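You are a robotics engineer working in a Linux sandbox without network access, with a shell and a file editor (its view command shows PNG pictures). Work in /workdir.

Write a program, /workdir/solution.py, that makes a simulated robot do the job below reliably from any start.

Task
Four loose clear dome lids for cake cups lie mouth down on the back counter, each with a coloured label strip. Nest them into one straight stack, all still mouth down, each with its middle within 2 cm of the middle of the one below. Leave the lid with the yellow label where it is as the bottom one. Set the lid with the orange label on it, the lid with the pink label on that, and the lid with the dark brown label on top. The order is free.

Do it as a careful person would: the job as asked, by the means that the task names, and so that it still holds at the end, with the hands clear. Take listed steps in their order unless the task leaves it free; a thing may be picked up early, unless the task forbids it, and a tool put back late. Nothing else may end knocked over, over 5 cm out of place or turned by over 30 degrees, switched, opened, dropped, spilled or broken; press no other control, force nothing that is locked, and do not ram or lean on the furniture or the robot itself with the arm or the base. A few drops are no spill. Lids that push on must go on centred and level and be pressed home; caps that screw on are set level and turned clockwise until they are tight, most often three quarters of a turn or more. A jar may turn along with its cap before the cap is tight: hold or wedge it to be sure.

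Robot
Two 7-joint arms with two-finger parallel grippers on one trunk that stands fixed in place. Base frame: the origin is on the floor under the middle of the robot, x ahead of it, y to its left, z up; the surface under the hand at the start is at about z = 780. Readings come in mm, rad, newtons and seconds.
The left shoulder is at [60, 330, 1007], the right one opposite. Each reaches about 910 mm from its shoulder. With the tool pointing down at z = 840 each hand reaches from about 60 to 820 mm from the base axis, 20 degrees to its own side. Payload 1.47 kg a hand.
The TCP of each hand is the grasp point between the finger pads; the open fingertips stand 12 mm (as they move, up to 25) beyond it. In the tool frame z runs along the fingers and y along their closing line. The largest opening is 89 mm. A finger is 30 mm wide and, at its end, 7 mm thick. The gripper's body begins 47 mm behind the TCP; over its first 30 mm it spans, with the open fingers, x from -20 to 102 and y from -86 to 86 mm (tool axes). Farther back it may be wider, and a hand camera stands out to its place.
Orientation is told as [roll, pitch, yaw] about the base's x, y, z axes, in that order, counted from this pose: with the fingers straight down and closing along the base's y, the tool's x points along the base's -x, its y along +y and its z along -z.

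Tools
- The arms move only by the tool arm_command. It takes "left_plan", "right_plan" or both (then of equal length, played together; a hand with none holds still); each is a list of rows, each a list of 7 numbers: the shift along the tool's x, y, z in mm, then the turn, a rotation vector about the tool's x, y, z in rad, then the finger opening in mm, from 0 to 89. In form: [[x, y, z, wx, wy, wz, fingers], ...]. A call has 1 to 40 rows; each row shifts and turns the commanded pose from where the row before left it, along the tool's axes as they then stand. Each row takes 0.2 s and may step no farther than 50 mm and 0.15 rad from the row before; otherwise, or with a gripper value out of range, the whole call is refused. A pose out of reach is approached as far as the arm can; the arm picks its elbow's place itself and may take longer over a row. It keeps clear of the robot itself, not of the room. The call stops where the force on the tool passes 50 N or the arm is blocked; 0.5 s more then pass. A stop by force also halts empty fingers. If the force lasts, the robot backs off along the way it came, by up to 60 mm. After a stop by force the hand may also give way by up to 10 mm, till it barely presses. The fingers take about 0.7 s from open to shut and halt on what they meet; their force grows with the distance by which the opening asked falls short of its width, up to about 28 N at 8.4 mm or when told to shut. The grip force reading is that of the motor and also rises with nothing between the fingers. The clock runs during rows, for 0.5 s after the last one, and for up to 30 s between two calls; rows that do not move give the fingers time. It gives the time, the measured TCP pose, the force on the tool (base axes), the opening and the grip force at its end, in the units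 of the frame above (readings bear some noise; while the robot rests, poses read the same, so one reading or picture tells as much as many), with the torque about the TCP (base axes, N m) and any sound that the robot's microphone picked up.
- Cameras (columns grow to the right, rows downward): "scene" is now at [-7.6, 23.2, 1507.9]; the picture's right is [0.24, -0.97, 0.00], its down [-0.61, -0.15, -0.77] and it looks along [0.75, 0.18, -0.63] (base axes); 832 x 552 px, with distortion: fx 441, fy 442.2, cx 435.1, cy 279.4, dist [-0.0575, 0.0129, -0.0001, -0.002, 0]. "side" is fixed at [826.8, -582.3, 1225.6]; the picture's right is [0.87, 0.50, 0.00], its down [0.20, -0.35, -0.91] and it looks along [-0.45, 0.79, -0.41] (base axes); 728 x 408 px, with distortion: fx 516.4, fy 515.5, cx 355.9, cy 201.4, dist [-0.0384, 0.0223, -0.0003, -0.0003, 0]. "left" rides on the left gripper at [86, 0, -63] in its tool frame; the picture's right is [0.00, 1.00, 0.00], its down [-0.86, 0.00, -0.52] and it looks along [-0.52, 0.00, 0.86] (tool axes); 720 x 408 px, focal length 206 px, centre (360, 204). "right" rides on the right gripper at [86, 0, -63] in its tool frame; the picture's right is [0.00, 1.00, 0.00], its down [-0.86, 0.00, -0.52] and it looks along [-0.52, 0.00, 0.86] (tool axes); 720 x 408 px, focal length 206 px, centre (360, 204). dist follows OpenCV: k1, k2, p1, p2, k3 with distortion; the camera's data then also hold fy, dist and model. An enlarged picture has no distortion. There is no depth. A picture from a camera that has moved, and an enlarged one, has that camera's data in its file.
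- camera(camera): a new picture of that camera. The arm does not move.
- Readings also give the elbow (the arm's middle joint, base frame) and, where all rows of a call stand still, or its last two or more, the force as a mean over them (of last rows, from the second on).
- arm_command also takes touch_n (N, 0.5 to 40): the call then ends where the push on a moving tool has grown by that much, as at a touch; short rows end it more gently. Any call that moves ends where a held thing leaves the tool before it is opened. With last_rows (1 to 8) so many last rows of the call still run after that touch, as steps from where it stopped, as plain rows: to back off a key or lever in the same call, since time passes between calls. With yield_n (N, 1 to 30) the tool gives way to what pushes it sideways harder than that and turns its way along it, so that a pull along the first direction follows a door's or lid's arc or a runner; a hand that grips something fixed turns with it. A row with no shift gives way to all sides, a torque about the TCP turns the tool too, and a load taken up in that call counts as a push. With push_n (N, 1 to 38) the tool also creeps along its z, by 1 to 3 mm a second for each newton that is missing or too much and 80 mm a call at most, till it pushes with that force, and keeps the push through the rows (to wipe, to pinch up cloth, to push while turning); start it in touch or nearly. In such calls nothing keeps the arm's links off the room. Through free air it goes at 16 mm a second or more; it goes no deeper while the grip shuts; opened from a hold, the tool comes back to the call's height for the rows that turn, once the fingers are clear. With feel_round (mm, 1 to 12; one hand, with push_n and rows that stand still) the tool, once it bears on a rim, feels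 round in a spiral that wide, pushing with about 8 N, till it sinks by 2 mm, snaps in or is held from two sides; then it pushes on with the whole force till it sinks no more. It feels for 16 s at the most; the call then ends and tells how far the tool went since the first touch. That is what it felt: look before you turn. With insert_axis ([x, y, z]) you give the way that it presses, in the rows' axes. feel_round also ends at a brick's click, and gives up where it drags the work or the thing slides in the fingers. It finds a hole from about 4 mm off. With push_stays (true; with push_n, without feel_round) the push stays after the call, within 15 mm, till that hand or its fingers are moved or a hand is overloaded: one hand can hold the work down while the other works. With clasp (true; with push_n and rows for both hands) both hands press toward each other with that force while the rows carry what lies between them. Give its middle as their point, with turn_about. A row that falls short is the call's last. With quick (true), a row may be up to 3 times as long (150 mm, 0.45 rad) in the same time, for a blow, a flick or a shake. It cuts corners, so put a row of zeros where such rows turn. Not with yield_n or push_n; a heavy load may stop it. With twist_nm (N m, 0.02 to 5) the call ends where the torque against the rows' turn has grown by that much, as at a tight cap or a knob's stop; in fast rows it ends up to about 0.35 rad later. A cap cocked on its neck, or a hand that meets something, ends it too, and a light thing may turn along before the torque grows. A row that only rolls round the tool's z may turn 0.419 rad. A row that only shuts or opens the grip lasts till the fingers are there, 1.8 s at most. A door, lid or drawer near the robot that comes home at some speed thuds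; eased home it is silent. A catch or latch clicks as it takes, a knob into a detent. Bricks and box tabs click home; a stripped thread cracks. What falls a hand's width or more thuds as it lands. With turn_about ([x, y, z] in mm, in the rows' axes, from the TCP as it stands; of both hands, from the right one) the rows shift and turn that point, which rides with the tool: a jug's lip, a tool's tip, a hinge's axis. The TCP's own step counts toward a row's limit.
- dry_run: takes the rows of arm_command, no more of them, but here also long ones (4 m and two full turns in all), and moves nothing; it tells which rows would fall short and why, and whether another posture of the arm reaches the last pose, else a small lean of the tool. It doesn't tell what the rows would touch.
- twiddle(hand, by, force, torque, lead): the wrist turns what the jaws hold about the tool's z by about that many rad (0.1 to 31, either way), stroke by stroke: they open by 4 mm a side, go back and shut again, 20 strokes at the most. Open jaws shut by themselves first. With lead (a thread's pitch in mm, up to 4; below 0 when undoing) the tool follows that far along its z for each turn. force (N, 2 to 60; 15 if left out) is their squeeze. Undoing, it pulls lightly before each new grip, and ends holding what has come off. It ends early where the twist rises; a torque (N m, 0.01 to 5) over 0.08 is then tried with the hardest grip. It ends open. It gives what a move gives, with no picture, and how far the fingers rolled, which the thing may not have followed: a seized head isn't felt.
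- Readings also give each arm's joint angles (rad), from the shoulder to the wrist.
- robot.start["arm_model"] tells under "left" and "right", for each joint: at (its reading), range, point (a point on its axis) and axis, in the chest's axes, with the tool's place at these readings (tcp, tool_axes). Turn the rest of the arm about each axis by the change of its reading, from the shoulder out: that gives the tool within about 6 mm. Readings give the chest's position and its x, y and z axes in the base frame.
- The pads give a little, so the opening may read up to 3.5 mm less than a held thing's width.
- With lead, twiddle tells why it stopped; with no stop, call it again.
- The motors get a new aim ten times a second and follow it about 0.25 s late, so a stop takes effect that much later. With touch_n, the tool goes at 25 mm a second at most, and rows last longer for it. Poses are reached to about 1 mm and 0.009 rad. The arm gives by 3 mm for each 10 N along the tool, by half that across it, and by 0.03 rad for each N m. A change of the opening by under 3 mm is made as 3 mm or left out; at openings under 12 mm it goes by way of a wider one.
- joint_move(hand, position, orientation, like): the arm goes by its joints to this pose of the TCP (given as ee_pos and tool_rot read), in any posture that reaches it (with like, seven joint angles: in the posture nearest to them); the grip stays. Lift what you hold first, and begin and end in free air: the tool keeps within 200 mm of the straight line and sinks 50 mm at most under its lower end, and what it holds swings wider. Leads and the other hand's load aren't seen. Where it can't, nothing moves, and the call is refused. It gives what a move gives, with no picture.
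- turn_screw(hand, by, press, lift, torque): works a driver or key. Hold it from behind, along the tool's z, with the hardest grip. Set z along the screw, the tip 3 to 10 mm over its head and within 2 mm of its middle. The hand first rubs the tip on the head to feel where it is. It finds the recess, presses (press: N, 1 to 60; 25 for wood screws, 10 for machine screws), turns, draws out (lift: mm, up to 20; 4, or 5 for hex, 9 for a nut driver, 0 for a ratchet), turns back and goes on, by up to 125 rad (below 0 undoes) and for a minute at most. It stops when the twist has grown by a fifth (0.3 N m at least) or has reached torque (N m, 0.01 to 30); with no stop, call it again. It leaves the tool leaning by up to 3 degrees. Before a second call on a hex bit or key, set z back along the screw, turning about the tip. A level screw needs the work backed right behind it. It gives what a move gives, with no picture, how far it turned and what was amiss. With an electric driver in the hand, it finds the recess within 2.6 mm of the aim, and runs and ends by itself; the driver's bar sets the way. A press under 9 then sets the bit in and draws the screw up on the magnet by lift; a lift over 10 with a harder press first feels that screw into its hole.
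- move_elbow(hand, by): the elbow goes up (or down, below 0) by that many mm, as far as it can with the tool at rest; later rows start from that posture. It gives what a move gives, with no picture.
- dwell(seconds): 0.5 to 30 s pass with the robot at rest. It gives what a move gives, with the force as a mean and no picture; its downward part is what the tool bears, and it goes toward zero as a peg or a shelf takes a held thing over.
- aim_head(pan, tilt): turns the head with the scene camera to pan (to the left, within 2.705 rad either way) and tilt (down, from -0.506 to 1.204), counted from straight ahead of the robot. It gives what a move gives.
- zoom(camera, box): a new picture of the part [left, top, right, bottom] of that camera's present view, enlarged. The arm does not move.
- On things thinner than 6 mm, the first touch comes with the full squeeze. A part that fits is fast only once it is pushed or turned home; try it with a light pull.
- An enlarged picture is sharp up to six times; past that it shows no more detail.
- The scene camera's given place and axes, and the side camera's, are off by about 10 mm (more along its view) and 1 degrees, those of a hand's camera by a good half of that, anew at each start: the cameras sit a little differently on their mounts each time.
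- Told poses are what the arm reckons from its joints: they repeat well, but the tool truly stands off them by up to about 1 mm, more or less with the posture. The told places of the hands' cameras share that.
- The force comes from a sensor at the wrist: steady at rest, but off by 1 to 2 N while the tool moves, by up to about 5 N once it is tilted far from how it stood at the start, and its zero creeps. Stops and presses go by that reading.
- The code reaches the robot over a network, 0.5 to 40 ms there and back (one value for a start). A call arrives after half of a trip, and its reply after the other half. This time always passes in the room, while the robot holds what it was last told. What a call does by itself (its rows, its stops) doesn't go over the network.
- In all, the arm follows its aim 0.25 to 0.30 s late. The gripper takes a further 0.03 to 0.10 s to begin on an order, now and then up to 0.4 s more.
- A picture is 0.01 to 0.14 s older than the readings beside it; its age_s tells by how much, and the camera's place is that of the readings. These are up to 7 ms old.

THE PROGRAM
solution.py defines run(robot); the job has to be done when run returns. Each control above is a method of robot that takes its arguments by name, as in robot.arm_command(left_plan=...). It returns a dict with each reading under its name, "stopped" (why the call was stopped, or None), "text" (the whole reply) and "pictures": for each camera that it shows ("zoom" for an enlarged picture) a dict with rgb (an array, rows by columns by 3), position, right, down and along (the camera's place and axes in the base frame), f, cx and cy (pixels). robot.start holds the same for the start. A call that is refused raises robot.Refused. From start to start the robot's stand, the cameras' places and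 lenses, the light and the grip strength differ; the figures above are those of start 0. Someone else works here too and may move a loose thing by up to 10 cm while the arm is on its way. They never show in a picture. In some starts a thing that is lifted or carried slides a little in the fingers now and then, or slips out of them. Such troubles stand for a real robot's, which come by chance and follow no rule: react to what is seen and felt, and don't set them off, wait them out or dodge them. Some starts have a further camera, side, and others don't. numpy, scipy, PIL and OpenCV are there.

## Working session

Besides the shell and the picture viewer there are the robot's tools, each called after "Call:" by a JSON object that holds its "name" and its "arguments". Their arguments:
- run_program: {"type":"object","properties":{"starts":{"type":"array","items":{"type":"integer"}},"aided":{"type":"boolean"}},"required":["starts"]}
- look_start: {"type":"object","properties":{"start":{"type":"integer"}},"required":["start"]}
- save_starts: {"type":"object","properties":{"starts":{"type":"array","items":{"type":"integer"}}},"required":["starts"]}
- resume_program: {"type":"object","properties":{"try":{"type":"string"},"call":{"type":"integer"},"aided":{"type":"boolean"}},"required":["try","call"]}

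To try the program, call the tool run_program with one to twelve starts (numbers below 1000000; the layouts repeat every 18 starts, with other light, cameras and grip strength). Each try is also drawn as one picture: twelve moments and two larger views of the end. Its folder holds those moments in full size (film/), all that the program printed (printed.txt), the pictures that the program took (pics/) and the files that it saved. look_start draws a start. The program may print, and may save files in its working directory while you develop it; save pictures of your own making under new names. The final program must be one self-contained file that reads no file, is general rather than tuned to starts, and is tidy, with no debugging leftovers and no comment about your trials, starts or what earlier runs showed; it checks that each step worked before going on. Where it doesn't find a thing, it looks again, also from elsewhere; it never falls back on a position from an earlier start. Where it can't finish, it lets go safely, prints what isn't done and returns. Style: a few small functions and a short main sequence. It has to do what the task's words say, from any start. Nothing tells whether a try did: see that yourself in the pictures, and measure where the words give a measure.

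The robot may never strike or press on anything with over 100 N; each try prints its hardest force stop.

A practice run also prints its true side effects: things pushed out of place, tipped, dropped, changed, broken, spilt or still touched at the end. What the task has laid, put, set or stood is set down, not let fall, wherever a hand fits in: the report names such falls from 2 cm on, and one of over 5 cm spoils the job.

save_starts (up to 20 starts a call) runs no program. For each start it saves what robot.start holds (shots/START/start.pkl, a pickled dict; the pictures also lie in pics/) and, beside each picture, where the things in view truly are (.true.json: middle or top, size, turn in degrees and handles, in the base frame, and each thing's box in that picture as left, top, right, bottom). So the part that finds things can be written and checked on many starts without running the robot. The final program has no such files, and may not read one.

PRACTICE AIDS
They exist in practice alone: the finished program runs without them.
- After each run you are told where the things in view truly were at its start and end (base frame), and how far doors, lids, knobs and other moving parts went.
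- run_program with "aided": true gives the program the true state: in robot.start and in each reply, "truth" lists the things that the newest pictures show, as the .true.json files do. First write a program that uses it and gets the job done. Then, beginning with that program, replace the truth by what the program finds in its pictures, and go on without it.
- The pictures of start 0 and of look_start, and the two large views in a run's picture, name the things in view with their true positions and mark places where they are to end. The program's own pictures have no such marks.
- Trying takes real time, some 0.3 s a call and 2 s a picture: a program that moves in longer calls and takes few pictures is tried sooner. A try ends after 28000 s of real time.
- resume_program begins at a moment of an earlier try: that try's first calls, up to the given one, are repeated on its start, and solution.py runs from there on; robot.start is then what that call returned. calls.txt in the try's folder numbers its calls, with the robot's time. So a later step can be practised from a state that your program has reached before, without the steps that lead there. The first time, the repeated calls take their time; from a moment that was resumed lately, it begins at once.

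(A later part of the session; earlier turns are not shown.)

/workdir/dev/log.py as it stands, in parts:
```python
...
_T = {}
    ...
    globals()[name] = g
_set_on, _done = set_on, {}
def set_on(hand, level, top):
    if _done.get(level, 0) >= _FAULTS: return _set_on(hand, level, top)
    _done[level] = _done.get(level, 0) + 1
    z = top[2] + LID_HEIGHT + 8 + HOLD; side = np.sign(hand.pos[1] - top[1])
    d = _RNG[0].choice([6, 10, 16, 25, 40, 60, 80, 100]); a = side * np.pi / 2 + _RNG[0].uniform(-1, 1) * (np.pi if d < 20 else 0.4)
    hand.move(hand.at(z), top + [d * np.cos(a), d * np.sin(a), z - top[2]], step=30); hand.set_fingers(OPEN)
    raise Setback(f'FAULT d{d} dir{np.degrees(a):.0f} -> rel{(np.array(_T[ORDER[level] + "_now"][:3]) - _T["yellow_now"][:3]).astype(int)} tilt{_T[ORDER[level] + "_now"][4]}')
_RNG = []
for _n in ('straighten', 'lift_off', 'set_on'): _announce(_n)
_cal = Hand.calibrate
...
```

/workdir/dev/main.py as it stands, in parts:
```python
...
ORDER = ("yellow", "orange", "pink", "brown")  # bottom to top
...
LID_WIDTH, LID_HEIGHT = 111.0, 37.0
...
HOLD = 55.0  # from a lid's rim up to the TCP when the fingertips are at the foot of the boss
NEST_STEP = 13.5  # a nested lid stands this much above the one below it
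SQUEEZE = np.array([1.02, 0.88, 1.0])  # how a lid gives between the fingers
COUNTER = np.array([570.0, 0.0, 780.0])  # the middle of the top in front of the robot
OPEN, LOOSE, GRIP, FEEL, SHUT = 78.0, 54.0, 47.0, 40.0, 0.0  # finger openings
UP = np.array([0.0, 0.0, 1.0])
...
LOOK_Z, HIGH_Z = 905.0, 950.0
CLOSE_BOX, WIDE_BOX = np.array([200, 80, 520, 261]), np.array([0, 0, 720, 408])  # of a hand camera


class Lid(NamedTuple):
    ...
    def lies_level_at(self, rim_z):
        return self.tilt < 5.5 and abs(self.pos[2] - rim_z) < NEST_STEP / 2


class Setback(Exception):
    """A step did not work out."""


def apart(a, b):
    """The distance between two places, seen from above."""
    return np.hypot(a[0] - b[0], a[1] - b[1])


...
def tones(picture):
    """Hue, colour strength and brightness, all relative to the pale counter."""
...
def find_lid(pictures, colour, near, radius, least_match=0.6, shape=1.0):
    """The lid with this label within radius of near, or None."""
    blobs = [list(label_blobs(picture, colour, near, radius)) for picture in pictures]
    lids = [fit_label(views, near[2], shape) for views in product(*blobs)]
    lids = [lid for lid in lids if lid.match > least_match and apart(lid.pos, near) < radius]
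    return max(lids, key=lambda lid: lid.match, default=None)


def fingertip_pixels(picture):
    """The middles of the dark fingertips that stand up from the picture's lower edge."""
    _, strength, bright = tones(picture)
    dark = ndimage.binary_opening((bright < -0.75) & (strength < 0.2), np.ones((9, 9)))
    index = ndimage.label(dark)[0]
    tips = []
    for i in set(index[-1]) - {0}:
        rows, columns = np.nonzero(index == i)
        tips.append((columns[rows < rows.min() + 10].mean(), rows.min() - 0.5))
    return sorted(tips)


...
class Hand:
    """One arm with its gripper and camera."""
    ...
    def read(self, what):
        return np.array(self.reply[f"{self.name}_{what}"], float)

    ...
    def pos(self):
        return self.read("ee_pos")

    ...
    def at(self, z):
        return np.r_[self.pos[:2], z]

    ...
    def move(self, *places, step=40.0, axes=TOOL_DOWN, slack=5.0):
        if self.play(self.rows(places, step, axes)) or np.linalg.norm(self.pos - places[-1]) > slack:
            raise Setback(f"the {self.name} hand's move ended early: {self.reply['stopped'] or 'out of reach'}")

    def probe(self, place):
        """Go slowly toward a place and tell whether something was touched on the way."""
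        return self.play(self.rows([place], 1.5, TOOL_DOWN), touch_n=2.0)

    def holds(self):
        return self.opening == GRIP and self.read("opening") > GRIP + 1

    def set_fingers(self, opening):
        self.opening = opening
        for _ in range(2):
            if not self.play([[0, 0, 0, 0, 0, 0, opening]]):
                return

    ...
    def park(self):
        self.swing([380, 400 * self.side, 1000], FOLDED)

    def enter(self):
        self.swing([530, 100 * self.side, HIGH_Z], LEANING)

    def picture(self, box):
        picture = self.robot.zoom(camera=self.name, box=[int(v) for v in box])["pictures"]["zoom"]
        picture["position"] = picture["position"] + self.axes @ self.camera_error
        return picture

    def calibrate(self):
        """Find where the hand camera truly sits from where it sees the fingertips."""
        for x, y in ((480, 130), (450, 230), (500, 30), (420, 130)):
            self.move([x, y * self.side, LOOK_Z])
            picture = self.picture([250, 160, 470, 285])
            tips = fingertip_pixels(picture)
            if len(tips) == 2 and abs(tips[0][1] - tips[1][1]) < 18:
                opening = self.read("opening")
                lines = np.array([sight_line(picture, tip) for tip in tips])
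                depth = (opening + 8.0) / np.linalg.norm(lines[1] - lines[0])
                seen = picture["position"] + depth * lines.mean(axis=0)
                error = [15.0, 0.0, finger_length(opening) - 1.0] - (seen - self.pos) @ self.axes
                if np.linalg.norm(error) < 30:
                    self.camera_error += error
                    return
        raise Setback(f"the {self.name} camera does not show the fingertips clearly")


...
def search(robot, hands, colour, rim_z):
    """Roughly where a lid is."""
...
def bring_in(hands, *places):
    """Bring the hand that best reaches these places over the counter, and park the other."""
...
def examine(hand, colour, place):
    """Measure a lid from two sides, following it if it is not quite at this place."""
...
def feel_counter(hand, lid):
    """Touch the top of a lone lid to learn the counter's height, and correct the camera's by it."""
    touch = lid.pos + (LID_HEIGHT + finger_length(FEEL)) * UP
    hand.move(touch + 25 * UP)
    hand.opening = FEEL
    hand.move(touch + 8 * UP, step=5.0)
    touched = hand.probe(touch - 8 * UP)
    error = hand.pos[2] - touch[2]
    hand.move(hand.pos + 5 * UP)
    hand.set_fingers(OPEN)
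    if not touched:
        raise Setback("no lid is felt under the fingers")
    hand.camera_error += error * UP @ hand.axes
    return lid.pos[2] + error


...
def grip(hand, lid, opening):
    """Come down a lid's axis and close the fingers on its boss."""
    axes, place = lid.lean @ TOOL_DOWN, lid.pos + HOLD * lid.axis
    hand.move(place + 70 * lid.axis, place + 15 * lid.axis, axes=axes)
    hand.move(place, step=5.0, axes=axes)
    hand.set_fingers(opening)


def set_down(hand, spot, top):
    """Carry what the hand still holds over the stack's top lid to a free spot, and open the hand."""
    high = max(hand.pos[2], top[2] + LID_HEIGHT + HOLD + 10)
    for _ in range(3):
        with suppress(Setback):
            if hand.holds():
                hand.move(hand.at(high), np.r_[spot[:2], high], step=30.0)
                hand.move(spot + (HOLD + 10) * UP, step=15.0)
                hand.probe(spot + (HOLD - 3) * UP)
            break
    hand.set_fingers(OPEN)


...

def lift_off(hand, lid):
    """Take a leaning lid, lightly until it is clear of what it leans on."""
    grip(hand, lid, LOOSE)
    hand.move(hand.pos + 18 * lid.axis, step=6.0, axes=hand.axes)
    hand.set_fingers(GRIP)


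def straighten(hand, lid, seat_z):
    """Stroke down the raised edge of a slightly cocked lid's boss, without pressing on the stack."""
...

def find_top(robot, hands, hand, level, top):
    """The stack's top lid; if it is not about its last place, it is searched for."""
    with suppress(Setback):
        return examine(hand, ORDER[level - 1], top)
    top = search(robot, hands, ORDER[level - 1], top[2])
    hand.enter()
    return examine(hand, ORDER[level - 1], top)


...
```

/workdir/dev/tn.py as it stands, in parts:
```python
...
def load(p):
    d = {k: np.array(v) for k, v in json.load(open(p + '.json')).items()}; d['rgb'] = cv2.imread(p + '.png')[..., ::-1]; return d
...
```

View /tmp/c.png

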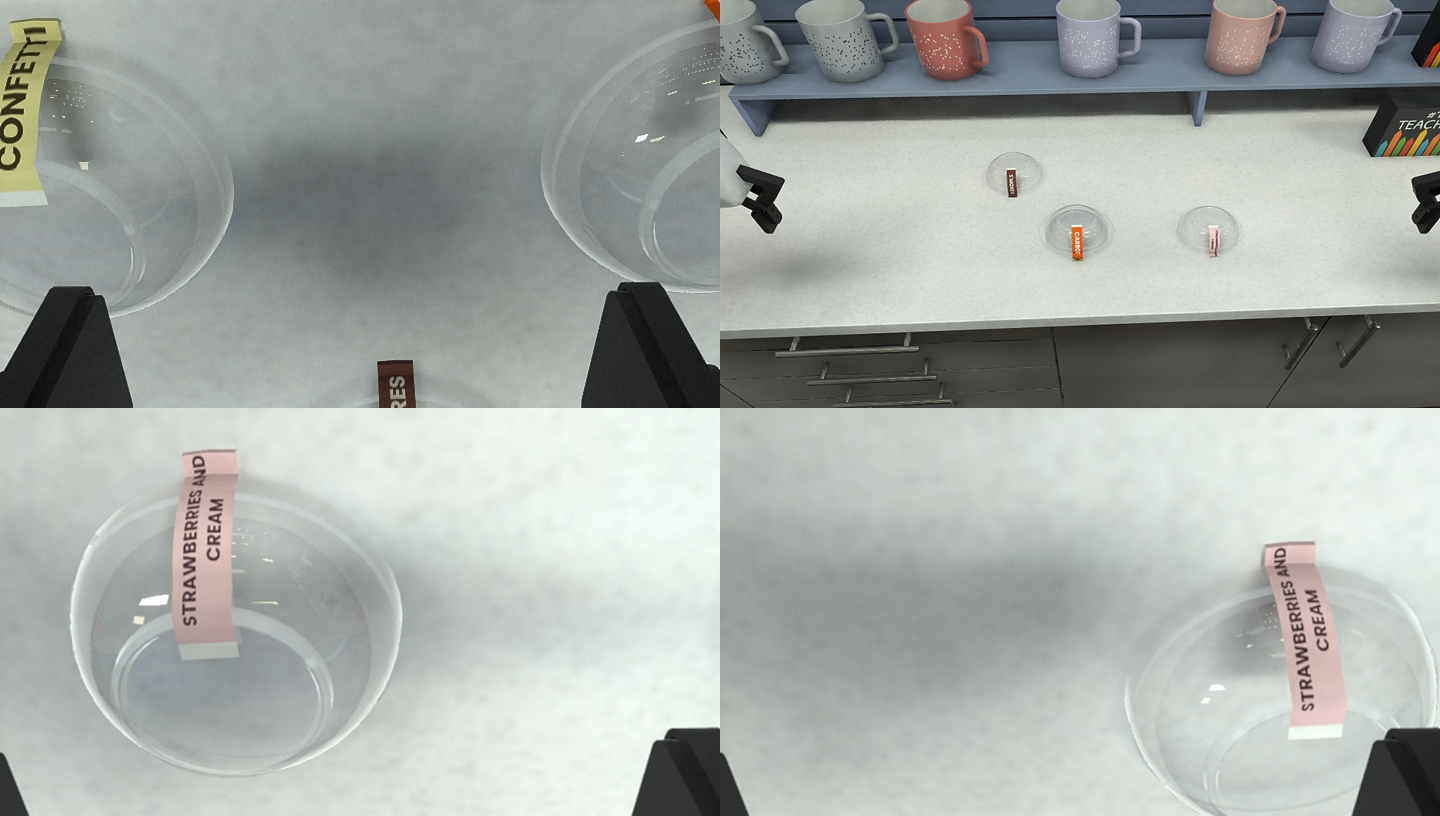

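```bash
cd /workdir; cat runs/023_start11/pics/000_right.json; echo; cat runs/023_start11/pics/000_left.json; echo; cat runs/023_start11/pics/111_zoom.json; echo;  cat runs/023_start11/pics/010_zoom.json; echo; python3 - <<'E'
import pickle,glob,json
for d in sorted(glob.glob('shots/*'), key=lambda s:int(s.split('/')[1])):
    s=pickle.load(open(d+'/start.pkl','rb'))
    print(d, {k:(round(v['f'],1), v['rgb'].shape[:2], round(v['cx']), round(v['cy'])) for k,v in s['pictures'].items()})
E
```

```text
{"position": [368.1, -91.6, 1075.4], "right": [-0.0028, 1.0, 0.0003], "down": [0.8551, 0.0023, 0.5185], "along": [0.5185, 0.0017, -0.8551], "f": 205.9, "cx": 360.0, "cy": 204.0, "age_s": 0.03}
{"position": [273.5, 157.0, 1162.8], "right": [-0.001, 1.0, 0.0006], "down": [0.8543, 0.0005, 0.5199], "along": [0.5199, 0.001, -0.8543], "f": 205.9, "cx": 360.0, "cy": 204.0, "age_s": 0.04}
{"position": [395.1, -129.3, 969.2], "right": [-0.0022, 1.0, 0.0003], "down": [0.8572, 0.0017, 0.515], "along": [0.515, 0.0014, -0.8572], "f": 672.0, "cx": 360.0, "cy": 143.6, "age_s": 0.043}
{"position": [395.8, 130.0, 967.9], "right": [0.0022, 1.0, -0.004], "down": [0.8546, 0.0002, 0.5192], "along": [0.5192, -0.0046, -0.8546], "f": 672.0, "cx": 360.0, "cy": 143.6, "age_s": 0.04}
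shots/0 {'scene': (441.0, (552, 832), 435, 279), 'right': (205.9, (408, 720), 360, 204), 'left': (205.9, (408, 720), 360, 204), 'side': (516.4, (408, 728), 356, 201)}
shots/1 {'scene': (353.7, (552, 832), 435, 279), 'right': (205.9, (408, 720), 360, 204), 'left': (205.9, (408, 720), 360, 204), 'side': (531.9, (408, 728), 356, 201)}
shots/2 {'scene': (367.3, (552, 832), 435, 279), 'right': (205.9, (408, 720), 360, 204), 'left': (205.9, (408, 720), 360, 204), 'side': (531.9, (408, 728), 356, 201)}
shots/3 {'scene': (388.2, (552, 832), 435, 279), 'right': (205.9, (408, 720), 360, 204), 'left': (205.9, (408, 720), 360, 204), 'side': (531.9, (408, 728), 356, 201)}
shots/4 {'scene': (411.6, (552, 832), 435, 279), 'right': (205.9, (408, 720), 360, 204), 'left': (205.9, (408, 720), 360, 204), 'side': (488.8, (408, 728), 356, 201)}
shots/5 {'scene': (349.6, (552, 832), 435, 279), 'right': (205.9, (408, 720), 360, 204), 'left': (205.9, (408, 720), 360, 204), 'side': (525.0, (408, 728), 356, 201)}
shots/6 {'scene': (368.3, (552, 832), 435, 279), 'right': (205.9, (408, 720), 360, 204), 'left': (205.9, (408, 720), 360, 204), 'side': (531.9, (408, 728), 356, 201)}
shots/7 {'scene': (467.7, (552, 832), 435, 279), 'right': (205.9, (408, 720), 360, 204), 'left': (205.9, (408, 720), 360, 204), 'side': (531.9, (408, 728), 356, 201)}
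shots/8 {'scene': (368.6, (552, 832), 435, 279), 'right': (205.9, (408, 720), 360, 204), 'left': (205.9, (408, 720), 360, 204), 'side': (531.9, (408, 728), 356, 201)}
shots/9 {'scene': (465.7, (552, 832), 435, 279), 'right': (205.9, (408, 720), 360, 204), 'left': (205.9, (408, 720), 360, 204), 'side': (531.9, (408, 728), 356, 201)}
shots/10 {'scene': (344.2, (552, 832), 435, 279), 'right': (205.9, (408, 720), 360, 204), 'left': (205.9, (408, 720), 360, 204), 'side': (531.9, (408, 728), 356, 201)}
shots/11 {'scene': (351.9, (552, 832), 435, 279), 'right': (205.9, (408, 720), 360, 204), 'left': (205.9, (408, 720), 360, 204), 'side': (531.9, (408, 728), 356, 201)}
shots/12 {'scene': (389.3, (552, 832), 435, 279), 'right': (205.9, (408, 720), 360, 204), 'left': (205.9, (408, 720), 360, 204), 'side': (531.9, (408, 728), 356, 201)}
shots/13 {'scene': (369.5, (552, 832), 435, 279), 'right': (205.9, (408, 720), 360, 204), 'left': (205.9, (408, 720), 360, 204), 'side': (531.9, (408, 728), 356, 201)}
shots/14 {'scene': (382.3, (552, 832), 435, 279), 'right': (205.9, (408, 720), 360, 204), 'left': (205.9, (408, 720), 360, 204), 'side': (531.9, (408, 728), 356, 201)}
shots/15 {'scene': (344.1, (552, 832), 435, 279), 'right': (205.9, (408, 720), 360, 204), 'left': (205.9, (408, 720), 360, 204), 'side': (531.9, (408, 728), 356, 201)}
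shots/16 {'scene': (444.9, (552, 832), 435, 279), 'right': (205.9, (408, 720), 360, 204), 'left': (205.9, (408, 720), 360, 204), 'side': (531.9, (408, 728), 356, 201)}
shots/17 {'scene': (421.0, (552, 832), 435, 279), 'right': (205.9, (408, 720), 360, 204), 'left': (205.9, (408, 720), 360, 204), 'side': (531.9, (408, 728), 356, 201)}
```

View /workdir/runs/023_start11/pics/000_right.png

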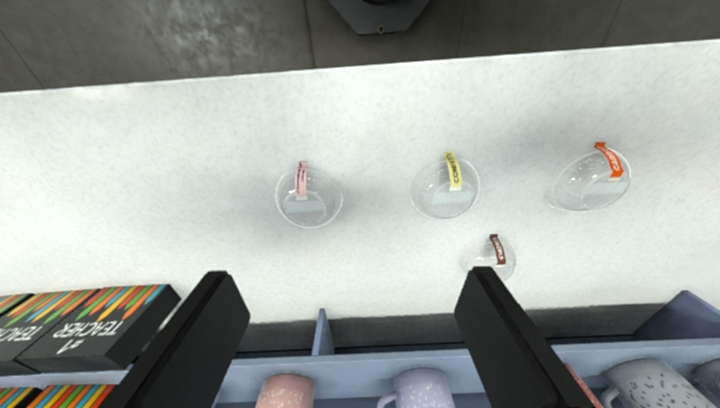

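```bash
cd /workdir; grep -h CAL runs/023*/log.txt; python3 - <<'E'
import pickle,glob,sys
sys.path.insert(0,'dev')
import main as M, numpy as np, cv2
from scipy import ndimage
for d in sorted(glob.glob('shots/*'), key=lambda s:int(s.split('/')[1])):
    s=pickle.load(open(d+'/start.pkl','rb'))
    out=[]
    for h in ('left','right'):
        p=dict(s['pictures'][h]); 
        rgb=p['rgb'][200:300,150:570]
        p['rgb']=cv2.resize(rgb,None,fx=3,fy=3,interpolation=cv2.INTER_CUBIC)
        t=M.fingertip_pixels(p)
        out.append([(round(150+c/3),round(200+r/3)) for c,r in t])
    print(d,out)
E
```

```text
   CAL left [ 6.6 -4.5 -8.9]
   CAL right [ 2.7 -4.  -6.9]
   CAL left [0.4 0.2 2.6]
   CAL left [-3.4 -1.6  6. ]
   CAL right [-2.3 -7.8  6.3]
   CAL left [  9.9   2.  -10.3]
   CAL right [-4.4  5.8  2.9]
shots/0 [[(277, 246), (457, 246), (499, 295)], [(177, 293), (275, 243), (460, 243)]]
shots/1 [[(364, 269)], [(161, 296), (202, 274), (262, 238), (460, 240)]]
shots/2 [[(237, 258), (474, 257)], [(209, 263), (275, 245), (407, 296), (462, 244)]]
shots/3 [[(257, 253), (470, 252)], [(199, 282), (272, 253), (496, 252)]]
shots/4 [[(180, 294), (369, 242)], [(164, 297), (229, 260), (269, 255), (334, 295), (466, 256)]]
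shots/5 [[(267, 251), (444, 250)], [(166, 279), (244, 244), (452, 247)]]
shots/6 [[(263, 254), (461, 254)], [(156, 296), (263, 244), (471, 246)]]
shots/7 [[(265, 250), (457, 247)], [(161, 284), (222, 270), (259, 254), (479, 254)]]
shots/8 [[(251, 256), (475, 256)], [(202, 278), (250, 258), (454, 260)]]
shots/9 [[(256, 259), (461, 258), (505, 296)], [(209, 241), (465, 256)]]
shots/10 [[(199, 296), (385, 244)], [(245, 260), (452, 261)]]
shots/11 [[(175, 262), (258, 254), (460, 252)], [(169, 284), (217, 271), (482, 266)]]
shots/12 [[(176, 296), (281, 246)], [(219, 266), (254, 263), (464, 262), (545, 296)]]
shots/13 [[(158, 295), (251, 262), (455, 264)], [(169, 274), (177, 296), (233, 266), (273, 250), (459, 248)]]
shots/14 [[(257, 262), (477, 264)], [(216, 274), (266, 249), (449, 248)]]
shots/15 [[(263, 248), (479, 246)], [(262, 258), (452, 259)]]
shots/16 [[(252, 249), (459, 248)], [(226, 250), (281, 295), (320, 292), (370, 292), (393, 293), (410, 297), (419, 297), (458, 267), (530, 294)]]
shots/17 [[(259, 258), (469, 256)], [(236, 263), (463, 265)]]
```

```bash
cd /workdir; cp dev/main.py dev/main_v2.py; python3 - <<'E'
s=open('dev/main.py').read()
def rep(a,b):
    global s
    assert s.count(a)==1,(s.count(a),a)
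    s=s.replace(a,b)
rep('''CLOSE_BOX, WIDE_BOX = np.array([200, 80, 520, 261]), np.array([0, 0, 720, 408])  # of a hand camera
''','''# Parts of a hand camera's view.
WIDE_BOX, HELD_BOX = (0, 0, 720, 408), (120, 50, 600, 322)
CLOSE_BOX, FINGER_BOX = (200, 80, 520, 261), (180, 101, 540, 305)
''')
rep('''    """The middles of the dark fingertips that stand up from the picture's lower edge."""
    _, strength, bright = tones(picture)
    dark = ndimage.binary_opening((bright < -0.75) & (strength < 0.2), np.ones((9, 9)))
    index = ndimage.label(dark)[0]
    tips = []
    for i in set(index[-1]) - {0}:
        rows, columns = np.nonzero(index == i)
        tips.append((columns[rows < rows.min() + 10].mean(), rows.min() - 0.5))
    return sorted(tips)
''','''    """The tips of the two largest dark shapes that stand up from the picture's lower edge."""
    _, strength, bright = tones(picture)
    dark = ndimage.binary_opening((bright < -0.85) & (strength < 0.2), np.ones((7, 7)))
    index = ndimage.label(dark)[0]
    tips = []
    for i in sorted(set(index[-1]) - {0}, key=lambda i: np.sum(index == i))[-2:]:
        rows, columns = np.nonzero(index == i)
        tips.append((columns[rows < rows.min() + 6].mean(), rows.min() - 0.5))
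    return tips
''')
rep('picture = self.picture([250, 160, 470, 285])','picture = self.picture(FINGER_BOX)')
rep('''            if len(tips) == 2 and abs(tips[0][1] - tips[1][1]) < 18:''','''            if len(tips) == 2 and abs(tips[0][1] - tips[1][1]) < 16:''')
rep('if np.linalg.norm(error) < 30:','if np.linalg.norm(error) < 35:')
rep('touched = hand.probe(touch - 8 * UP)','touched = hand.probe(touch - 12 * UP)')
i=s.index('def set_down('); j=s.index('def lift_off(')
s=s[:i]+'''def way_to(hand, place, stack):
    """Two corners of a way for the held lid to a place, just high enough to clear what lies between."""
    crosses = min(apart(point, stack.base) for point in np.linspace(hand.pos, place, 30)) < LID_WIDTH
    z = (stack.top if crosses else stack.base)[2] + LID_HEIGHT + 8 + HOLD
    return hand.at(z), np.r_[place[:2], z]


def set_down(hand, spot, stack):
    """Put what the hand still holds on a free spot of the counter, and open the hand."""
    place = np.r_[spot[:2], stack.base[2] + HOLD]
    for _ in range(3):
        with suppress(Setback):
            if hand.holds():
                hand.move(*way_to(hand, place, stack), step=30.0)
                hand.move(place + 10 * UP, step=15.0)
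                hand.probe(place - 3 * UP)
            break
    hand.set_fingers(OPEN)


def check_beside(hand, stack):
    """Carry the held lid beside the stack, look at both, and tell how far the TCP is off its middle."""
    side = np.sign(hand.pos[1] - stack.base[1])
    hand.move(*way_to(hand, stack.base + [0, side * (LID_WIDTH + 10), 0], stack), step=30.0)
    held = find_lid([hand.picture(HELD_BOX)], stack.next_colour, hand.pos - HOLD * UP, 12, shape=SQUEEZE)
    if not held or abs(hand.pos[2] - held.pos[2] - HOLD) > 8:
        raise Setback(f"the {stack.next_colour} lid is not firmly in the fingers")
    if not find_lid([hand.picture(CLOSE_BOX - side * np.array([160, 0, 160, 0]))], stack.top_colour, stack.top, 18):
        raise Setback("the stack is not where it was")
    return (hand.pos - held.pos)[:2]


def set_on(hand, stack):
    """Lower the held lid onto the stack and let go."""
    seat = stack.seat + np.r_[check_beside(hand, stack), HOLD]
    rise, over = way_to(hand, seat, stack)
    hand.move(rise, over, over, seat + 22 * UP, step=35.0)
    hand.probe(seat + 15 * UP)
    if hand.pos[2] > seat[2] + 18:
        raise Setback(f"the {stack.next_colour} lid does not go down freely")
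    hand.set_fingers(LOOSE)  # squeezed hard, a lid is too narrow to go over the one below
    hand.probe(seat + 8 * UP)
    hand.set_fingers(OPEN)


'''+s[j:]
rep('''class Setback(Exception):''','''class Stack:
    """What is known of the stack: the middle of its lowest rim, and how many lids it has."""

    def __init__(self):
        self.base, self.count = None, 1

    top = property(lambda self: self.base + (self.count - 1) * NEST_STEP * UP)
    seat = property(lambda self: self.base + self.count * NEST_STEP * UP)
    top_colour = property(lambda self: ORDER[self.count - 1])
    next_colour = property(lambda self: ORDER[self.count])


class Setback(Exception):''')
i=s.index('def find_top(')
s=s[:i]+'''def check_stack(robot, hands, hand, stack):
    """Measure where the stack's top lid lies now; one that has come unseated is to be nested again."""
    try:
        top = examine(hand, stack.top_colour, stack.top)
    except Setback:
        place = search(robot, hands, stack.top_colour, stack.top[2])
        hand.enter()
        top = examine(hand, stack.top_colour, place)
    if stack.count > 1 and not top.lies_level_at(stack.top[2]):
        stack.count -= 1
        raise Setback(f"the {stack.next_colour} lid has come unseated")
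    stack.base[:2] = top.pos[:2]


def transfer(robot, hands, hand, lid, stack):
    """Take a lid from the counter to the stack."""
    stack.base[2] = feel_counter(hand, lid)
    check_stack(robot, hands, hand, stack)
    lid = examine(hand, stack.next_colour, lid.pos)
    grip(hand, Lid(np.r_[lid.pos[:2], stack.base[2]], np.eye(3), lid.match), GRIP)
    set_on(hand, stack)


def nest(robot, hands, stack, spots):
    """Work on the next lid until it is seen nested. spots keeps where each lid first lay."""
    colour = stack.next_colour
    place = search(robot, hands, colour, stack.base[2])
    hand = bring_in(hands, place, stack.base)
    for _ in range(6):
        lid = examine(hand, colour, place)
        if lid.lies_level_at(stack.seat[2]):
            stack.base[:2], stack.count = lid.pos[:2], stack.count + 1
            return
        spot = spots.setdefault(colour, lid.pos)
        try:
            if lid.lies_level_at(stack.base[2]):
                transfer(robot, hands, hand, lid, stack)
                place = stack.seat
            elif lid.tilt < 15 and apart(lid.pos, stack.base) < 20:
                straighten(hand, lid, stack.seat[2])
                place = lid.pos
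            else:
                lift_off(hand, lid)
                place = spot if hand.holds() else lid.pos
        finally:
            set_down(hand, spot, stack)
    raise Setback(f"the {colour} lid does not settle on the stack")


def run(robot):
    hands = [Hand(robot, "left"), Hand(robot, "right")]
    stack, spots, setbacks = Stack(), {}, 0
    while stack.count < len(ORDER) and setbacks < 12:
        try:
            if stack.base is None:
                stack.base = search(robot, hands, ORDER[0], COUNTER[2])
            nest(robot, hands, stack, spots)
        except Setback as setback:
            print(f"Setback: {setback}")
            setbacks += 1
    for hand in hands:
        with suppress(Setback):
            hand.park()
    left_over = ORDER[stack.count:]
    print(f"Not nested: {', '.join(left_over)}." if left_over else "Done: the lids are nested.")
'''
open('dev/main.py','w').write(s)

l=open('dev/log.py').read()
i=l.index('_set_on, _done'); j=l.index('_RNG = []')
l=l[:i]+'''_set_on, _done = set_on, {}
def set_on(hand, stack):
    level, top = stack.count, stack.top
    if _done.get(level, 0) >= _FAULTS: return _set_on(hand, stack)
    _done[level] = _done.get(level, 0) + 1
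    z = top[2] + LID_HEIGHT + 8 + HOLD; side = np.sign(hand.pos[1] - top[1])
    d = _RNG[0].choice([6, 10, 16, 25, 40, 60, 80, 100]); a = side * np.pi / 2 + _RNG[0].uniform(-1, 1) * (np.pi if d < 20 else 0.4)
    hand.move(hand.at(z), top + [d * np.cos(a), d * np.sin(a), z - top[2]], step=30); hand.set_fingers(OPEN)
    raise Setback(f'FAULT d{d} dir{np.degrees(a):.0f} -> rel{(np.array(_T[ORDER[level] + "_now"][:3]) - _T["yellow_now"][:3]).astype(int)} tilt{_T[ORDER[level] + "_now"][4]}')
'''+l[j:]
open('dev/log.py','w').write(l)
E
cat dev/main.py dev/log.py > solution.py; python3 -c "import solution"
```

```text
(no output)
```

Call:
{"name": "run_program", "arguments": {"starts": [11,1,4,9,10,14,16,17], "aided": true}}

```text
start 11: the program ran to its end; ended at 139 s after 128 calls; force stops 0; side effects: none; picture: runs/024_start11/film.png
truly, at the start (base frame, mm): carrot dome lid middle [509.0, 238.0, 798.0], turned -87.0 degrees; confetti dome lid middle [519.0, 38.0, 798.0], turned -87.0 degrees; strawberries and cream dome lid middle [530.0, -161.0, 798.0], turned -87.0 degrees; smores dome lid middle [664.0, 146.0, 798.0], turned -87.0 degrees; dotted jumbo gift mug middle [878.0, 6.0, 948.0], turned -97.0 degrees
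truly, at the end (base frame, mm): carrot dome lid middle [519.0, 38.0, 812.0], turned -87.0 degrees; confetti dome lid middle [519.0, 38.0, 798.0], turned -87.0 degrees; strawberries and cream dome lid middle [519.0, 38.0, 825.0], turned -87.0 degrees; smores dome lid middle [519.0, 38.0, 839.0], turned -87.0 degrees; top back counter drawer middle [593.0, 373.0, 674.0], slid to 0.0 (shut 0.0, open 475.0); teacher gift box middle [749.0, -532.0, 842.0], turned -87.0 degrees
truly, parts that move: top back counter drawer slides from 0 (shut) to 475 (open) mm: 0 at the start, 0 to 0 on the way, 0 at the end; upper middle back counter drawer slides from 0 (shut) to 475 (open) mm: 0 at the start, 0 to 0 on the way, 0 at the end; lower middle back counter drawer slides from 0 (shut) to 475 (open) mm: 0 at the start, 0 to 0 on the way, 0 at the end; left gift cupboard door turns from 0 (shut) to 94 (open) degrees: 0 at the start, 0 to 0 on the way, 0 at the end
> set_on / > set_on / > set_on / Done: the lids are nested.

start 1: the program ran to its end; ended at 142 s after 129 calls; force stops 1, the hardest at 50 N; side effects: none; picture: runs/024_start1/film.png
truly, at the start (base frame, mm): carrot dome lid middle [477.0, 222.0, 798.0], turned -85.0 degrees; confetti dome lid middle [492.0, 23.0, 798.0], turned -85.0 degrees; strawberries and cream dome lid middle [508.0, -176.0, 798.0], turned -85.0 degrees; smores dome lid middle [634.0, 134.0, 798.0], turned -85.0 degrees; top back counter drawer middle [556.0, 360.0, 674.0], slid to 0.0 (shut 0.0, open 475.0); dotted jumbo gift mug middle [826.0, 240.0, 948.0], turned -120.0 degrees; dotted jumbo gift mug middle [828.0, 405.0, 948.0], turned -70.0 degrees
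truly, at the end (base frame, mm): carrot dome lid middle [492.0, 23.0, 812.0], turned -85.0 degrees; confetti dome lid middle [492.0, 23.0, 798.0], turned -85.0 degrees; strawberries and cream dome lid middle [492.0, 23.0, 825.0], turned -85.0 degrees; smores dome lid middle [492.0, 23.0, 839.0], turned -85.0 degrees; top back counter drawer middle [556.0, 360.0, 674.0], slid to 0.0 (shut 0.0, open 475.0); teacher gift box middle [738.0, -541.0, 842.0], turned -85.0 degrees; wide gift box middle [534.0, 773.0, 945.0], turned -81.0 degrees; dotted jumbo gift mug middle [828.0, 405.0, 948.0], turned -70.0 degrees
truly, parts that move: top back counter drawer slides from 0 (shut) to 475 (open) mm: 0 at the start, 0 to 0 on the way, 0 at the end; upper middle back counter drawer slides from 0 (shut) to 475 (open) mm: 0 at the start, 0 to 0 on the way, 0 at the end; lower middle back counter drawer slides from 0 (shut) to 475 (open) mm: 0 at the start, 0 to 0 on the way, 0 at the end; left gift cupboard door turns from 0 (shut) to 94 (open) degrees: 0 at the start, 0 to 0 on the way, 0 at the end
> set_on / > set_on / > set_on / Done: the lids are nested.

start 4: the program ran to its end; ended at 129 s after 128 calls; force stops 0; side effects: none; picture: runs/024_start4/film.png
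truly, at the start (base frame, mm): carrot dome lid middle [460.0, 219.0, 798.0], turned -85.0 degrees; confetti dome lid middle [477.0, 20.0, 798.0], turned -85.0 degrees; strawberries and cream dome lid middle [493.0, -180.0, 798.0], turned -85.0 degrees; smores dome lid middle [618.0, 132.0, 798.0], turned -85.0 degrees; dotted jumbo gift mug middle [809.0, 238.0, 948.0], turned -120.0 degrees; top back counter drawer middle [540.0, 357.0, 674.0], slid to 0.0 (shut 0.0, open 475.0)
truly, at the end (base frame, mm): carrot dome lid middle [477.0, 20.0, 812.0], turned -85.0 degrees; confetti dome lid middle [477.0, 20.0, 798.0], turned -85.0 degrees; strawberries and cream dome lid middle [477.0, 20.0, 825.0], turned -85.0 degrees; smores dome lid middle [477.0, 20.0, 839.0], turned -85.0 degrees; top back counter drawer middle [540.0, 357.0, 674.0], slid to 0.0 (shut 0.0, open 475.0); teacher gift box middle [723.0, -543.0, 842.0], turned -85.0 degrees; wide gift box middle [515.0, 770.0, 945.0], turned -81.0 degrees; dotted jumbo gift mug middle [811.0, 403.0, 948.0], turned -70.0 degrees
truly, parts that move: top back counter drawer slides from 0 (shut) to 475 (open) mm: 0 at the start, 0 to 0 on the way, 0 at the end; upper middle back counter drawer slides from 0 (shut) to 475 (open) mm: 0 at the start, 0 to 0 on the way, 0 at the end; lower middle back counter drawer slides from 0 (shut) to 475 (open) mm: 0 at the start, 0 to 0 on the way, 0 at the end; left gift cupboard door turns from 0 (shut) to 94 (open) degrees: 0 at the start, 0 to 0 on the way, 0 at the end
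> set_on / > set_on / > set_on / Done: the lids are nested.

start 9: the program ran to its end; ended at 150 s after 152 calls; force stops 0; side effects: none; picture: runs/024_start9/film.png
truly, at the start (base frame, mm): carrot dome lid middle [491.0, 185.0, 798.0], turned -90.0 degrees; confetti dome lid middle [490.0, -15.0, 798.0], turned -90.0 degrees; strawberries and cream dome lid middle [489.0, -215.0, 798.0], turned -90.0 degrees; smores dome lid middle [640.0, 84.0, 798.0], turned -90.0 degrees; dotted jumbo gift mug middle [840.0, 173.0, 948.0], turned -125.0 degrees; top back counter drawer middle [582.0, 315.0, 674.0], slid to 0.0 (shut 0.0, open 475.0); dotted jumbo gift mug middle [855.0, -322.0, 948.0], turned -70.0 degrees; dotted jumbo gift mug middle [846.0, -68.0, 948.0], turned -100.0 degrees
truly, at the end (base frame, mm): carrot dome lid middle [490.0, -16.0, 812.0], turned -90.0 degrees; confetti dome lid middle [490.0, -16.0, 798.0], turned -90.0 degrees; strawberries and cream dome lid middle [490.0, -16.0, 825.0], turned -90.0 degrees; smores dome lid middle [490.0, -16.0, 839.0], turned -90.0 degrees; top back counter drawer middle [582.0, 315.0, 674.0], slid to 0.0 (shut 0.0, open 475.0); teacher gift box middle [687.0, -598.0, 842.0], turned -90.0 degrees; wide gift box middle [593.0, 729.0, 945.0], turned -86.0 degrees
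truly, parts that move: top back counter drawer slides from 0 (shut) to 475 (open) mm: 0 at the start, 0 to 0 on the way, 0 at the end; upper middle back counter drawer slides from 0 (shut) to 475 (open) mm: 0 at the start, 0 to 0 on the way, 0 at the end; lower middle back counter drawer slides from 0 (shut) to 475 (open) mm: 0 at the start, 0 to 0 on the way, 0 at the end; left gift cupboard door turns from 0 (shut) to 94 (open) degrees: 0 at the start, 0 to 0 on the way, 0 at the end
> set_on / > set_on / > set_on / Done: the lids are nested.

start 10: the program ran to its end; ended at 582 s after 513 calls; force stops 2, the hardest at 88 N; side effects: none; picture: runs/024_start10/film.png
truly, at the start (base frame, mm): carrot dome lid middle [490.0, 282.0, 798.0], turned -85.0 degrees; confetti dome lid middle [507.0, 83.0, 798.0], turned -85.0 degrees; strawberries and cream dome lid middle [525.0, -116.0, 798.0], turned -85.0 degrees; smores dome lid middle [648.0, 195.0, 798.0], turned -85.0 degrees; top back counter drawer middle [569.0, 420.0, 674.0], slid to 0.0 (shut 0.0, open 475.0); dotted jumbo gift mug middle [839.0, 302.0, 948.0], turned -120.0 degrees
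truly, at the end (base frame, mm): carrot dome lid middle [547.0, 63.0, 812.0], turned -86.0 degrees; confetti dome lid middle [547.0, 63.0, 798.0], turned -86.0 degrees; strawberries and cream dome lid middle [525.0, -116.0, 798.0], turned -85.0 degrees; smores dome lid middle [648.0, 195.0, 798.0], turned -85.0 degrees; top back counter drawer middle [569.0, 420.0, 674.0], slid to 0.0 (shut 0.0, open 475.0); teacher gift box middle [757.0, -479.0, 842.0], turned -85.0 degrees
truly, parts that move: top back counter drawer slides from 0 (shut) to 475 (open) mm: 0 at the start, 0 to 0 on the way, 0 at the end; upper middle back counter drawer slides from 0 (shut) to 475 (open) mm: 0 at the start, 0 to 0 on the way, 0 at the end; lower middle back counter drawer slides from 0 (shut) to 475 (open) mm: 0 at the start, 0 to 0 on the way, 0 at the end
> set_on / Setback: the yellow lid is nowhere to be seen / Setback: the yellow lid is nowhere to be seen / Setback: the yellow lid is nowhere to be seen / Setback: the yellow lid is nowhere to be seen / Setback: the yellow lid is nowhere to be seen / Setback: the yellow lid is nowhere to be seen / Setback: the yellow lid is nowhere to be seen / Setback: the yellow lid is nowhere to be seen / Setback: the yellow lid is nowhere to be seen / Setback: the left  row 1 (left hand): the force on the tool passed its limit at 88 N (the  / Setback: the yellow lid is nowhere to be seen / Setback: the yellow lid is nowhere to be seen / Not nested: orange, pink, brown.

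start 14: the program ran to its end; ended at 173 s after 156 calls; force stops 0; side effects: none; picture: runs/024_start14/film.png
truly, at the start (base frame, mm): carrot dome lid middle [538.0, 207.0, 798.0], turned -90.0 degrees; confetti dome lid middle [537.0, 7.0, 798.0], turned -90.0 degrees; strawberries and cream dome lid middle [536.0, -193.0, 798.0], turned -90.0 degrees; smores dome lid middle [688.0, 107.0, 798.0], turned -90.0 degrees
truly, at the end (base frame, mm): carrot dome lid middle [537.0, 7.0, 812.0], turned -90.0 degrees; confetti dome lid middle [537.0, 7.0, 798.0], turned -90.0 degrees; strawberries and cream dome lid middle [537.0, 7.0, 825.0], turned -90.0 degrees; smores dome lid middle [537.0, 7.0, 839.0], turned -90.0 degrees; top back counter drawer middle [629.0, 338.0, 674.0], slid to 0.0 (shut 0.0, open 475.0); teacher gift box middle [734.0, -575.0, 842.0], turned -90.0 degrees
truly, parts that move: top back counter drawer slides from 0 (shut) to 475 (open) mm: 0 at the start, 0 to 0 on the way, 0 at the end; upper middle back counter drawer slides from 0 (shut) to 475 (open) mm: 0 at the start, 0 to 0 on the way, 0 at the end; lower middle back counter drawer slides from 0 (shut) to 475 (open) mm: 0 at the start, 0 to 0 on the way, 0 at the end; left gift cupboard door turns from 0 (shut) to 94 (open) degrees: 0 at the start, 0 to 0 on the way, 0 at the end
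> set_on / > set_on / Setback: the right  row 5 (right hand): the held thing left the tool; the commanded pose i / > set_on / > set_on / Done: the lids are nested.

start 16: the program ran to its end; ended at 131 s after 128 calls; force stops 0; side effects: none; picture: runs/024_start16/film.png
truly, at the start (base frame, mm): carrot dome lid middle [536.0, 205.0, 798.0], turned -91.0 degrees; confetti dome lid middle [534.0, 5.0, 798.0], turned -91.0 degrees; strawberries and cream dome lid middle [532.0, -195.0, 798.0], turned -91.0 degrees; smores dome lid middle [685.0, 104.0, 798.0], turned -91.0 degrees
truly, at the end (base frame, mm): carrot dome lid middle [534.0, 5.0, 812.0], turned -91.0 degrees; confetti dome lid middle [534.0, 5.0, 798.0], turned -91.0 degrees; strawberries and cream dome lid middle [534.0, 5.0, 825.0], turned -91.0 degrees; smores dome lid middle [534.0, 5.0, 839.0], turned -91.0 degrees; top back counter drawer middle [628.0, 335.0, 674.0], slid to 0.0 (shut 0.0, open 475.0); teacher gift box middle [729.0, -578.0, 842.0], turned -91.0 degrees
truly, parts that move: top back counter drawer slides from 0 (shut) to 475 (open) mm: 0 at the start, 0 to 0 on the way, 0 at the end; upper middle back counter drawer slides from 0 (shut) to 475 (open) mm: 0 at the start, 0 to 0 on the way, 0 at the end; lower middle back counter drawer slides from 0 (shut) to 475 (open) mm: 0 at the start, 0 to 0 on the way, 0 at the end; left gift cupboard door turns from 0 (shut) to 94 (open) degrees: 0 at the start, 0 to 0 on the way, 0 at the end
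> set_on / > set_on / > set_on / Done: the lids are nested.

start 17: the program ran to its end; ended at 149 s after 140 calls; force stops 0; side effects: none; picture: runs/024_start17/film.png
truly, at the start (base frame, mm): carrot dome lid middle [511.0, 302.0, 798.0], turned -84.0 degrees; confetti dome lid middle [533.0, 104.0, 798.0], turned -84.0 degrees; strawberries and cream dome lid middle [555.0, -95.0, 798.0], turned -84.0 degrees; smores dome lid middle [671.0, 219.0, 798.0], turned -84.0 degrees
truly, at the end (base frame, mm): carrot dome lid middle [533.0, 104.0, 812.0], turned -83.0 degrees; confetti dome lid middle [533.0, 104.0, 798.0], turned -83.0 degrees; strawberries and cream dome lid middle [533.0, 104.0, 825.0], turned -83.0 degrees; smores dome lid middle [533.0, 104.0, 839.0], turned -84.0 degrees; top back counter drawer middle [587.0, 442.0, 674.0], slid to 0.0 (shut 0.0, open 475.0); teacher gift box middle [796.0, -452.0, 842.0], turned -84.0 degrees
truly, parts that move: top back counter drawer slides from 0 (shut) to 475 (open) mm: 0 at the start, 0 to 0 on the way, 0 at the end; upper middle back counter drawer slides from 0 (shut) to 475 (open) mm: 0 at the start, 0 to 0 on the way, 0 at the end; lower middle back counter drawer slides from 0 (shut) to 475 (open) mm: 0 at the start, 0 to 0 on the way, 0 at the end; left gift cupboard door turns from 0 (shut) to 94 (open) degrees: 0 at the start, 0 to 0 on the way, 0 at the end
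> set_on / > set_on / > set_on / Done: the lids are nested.
```

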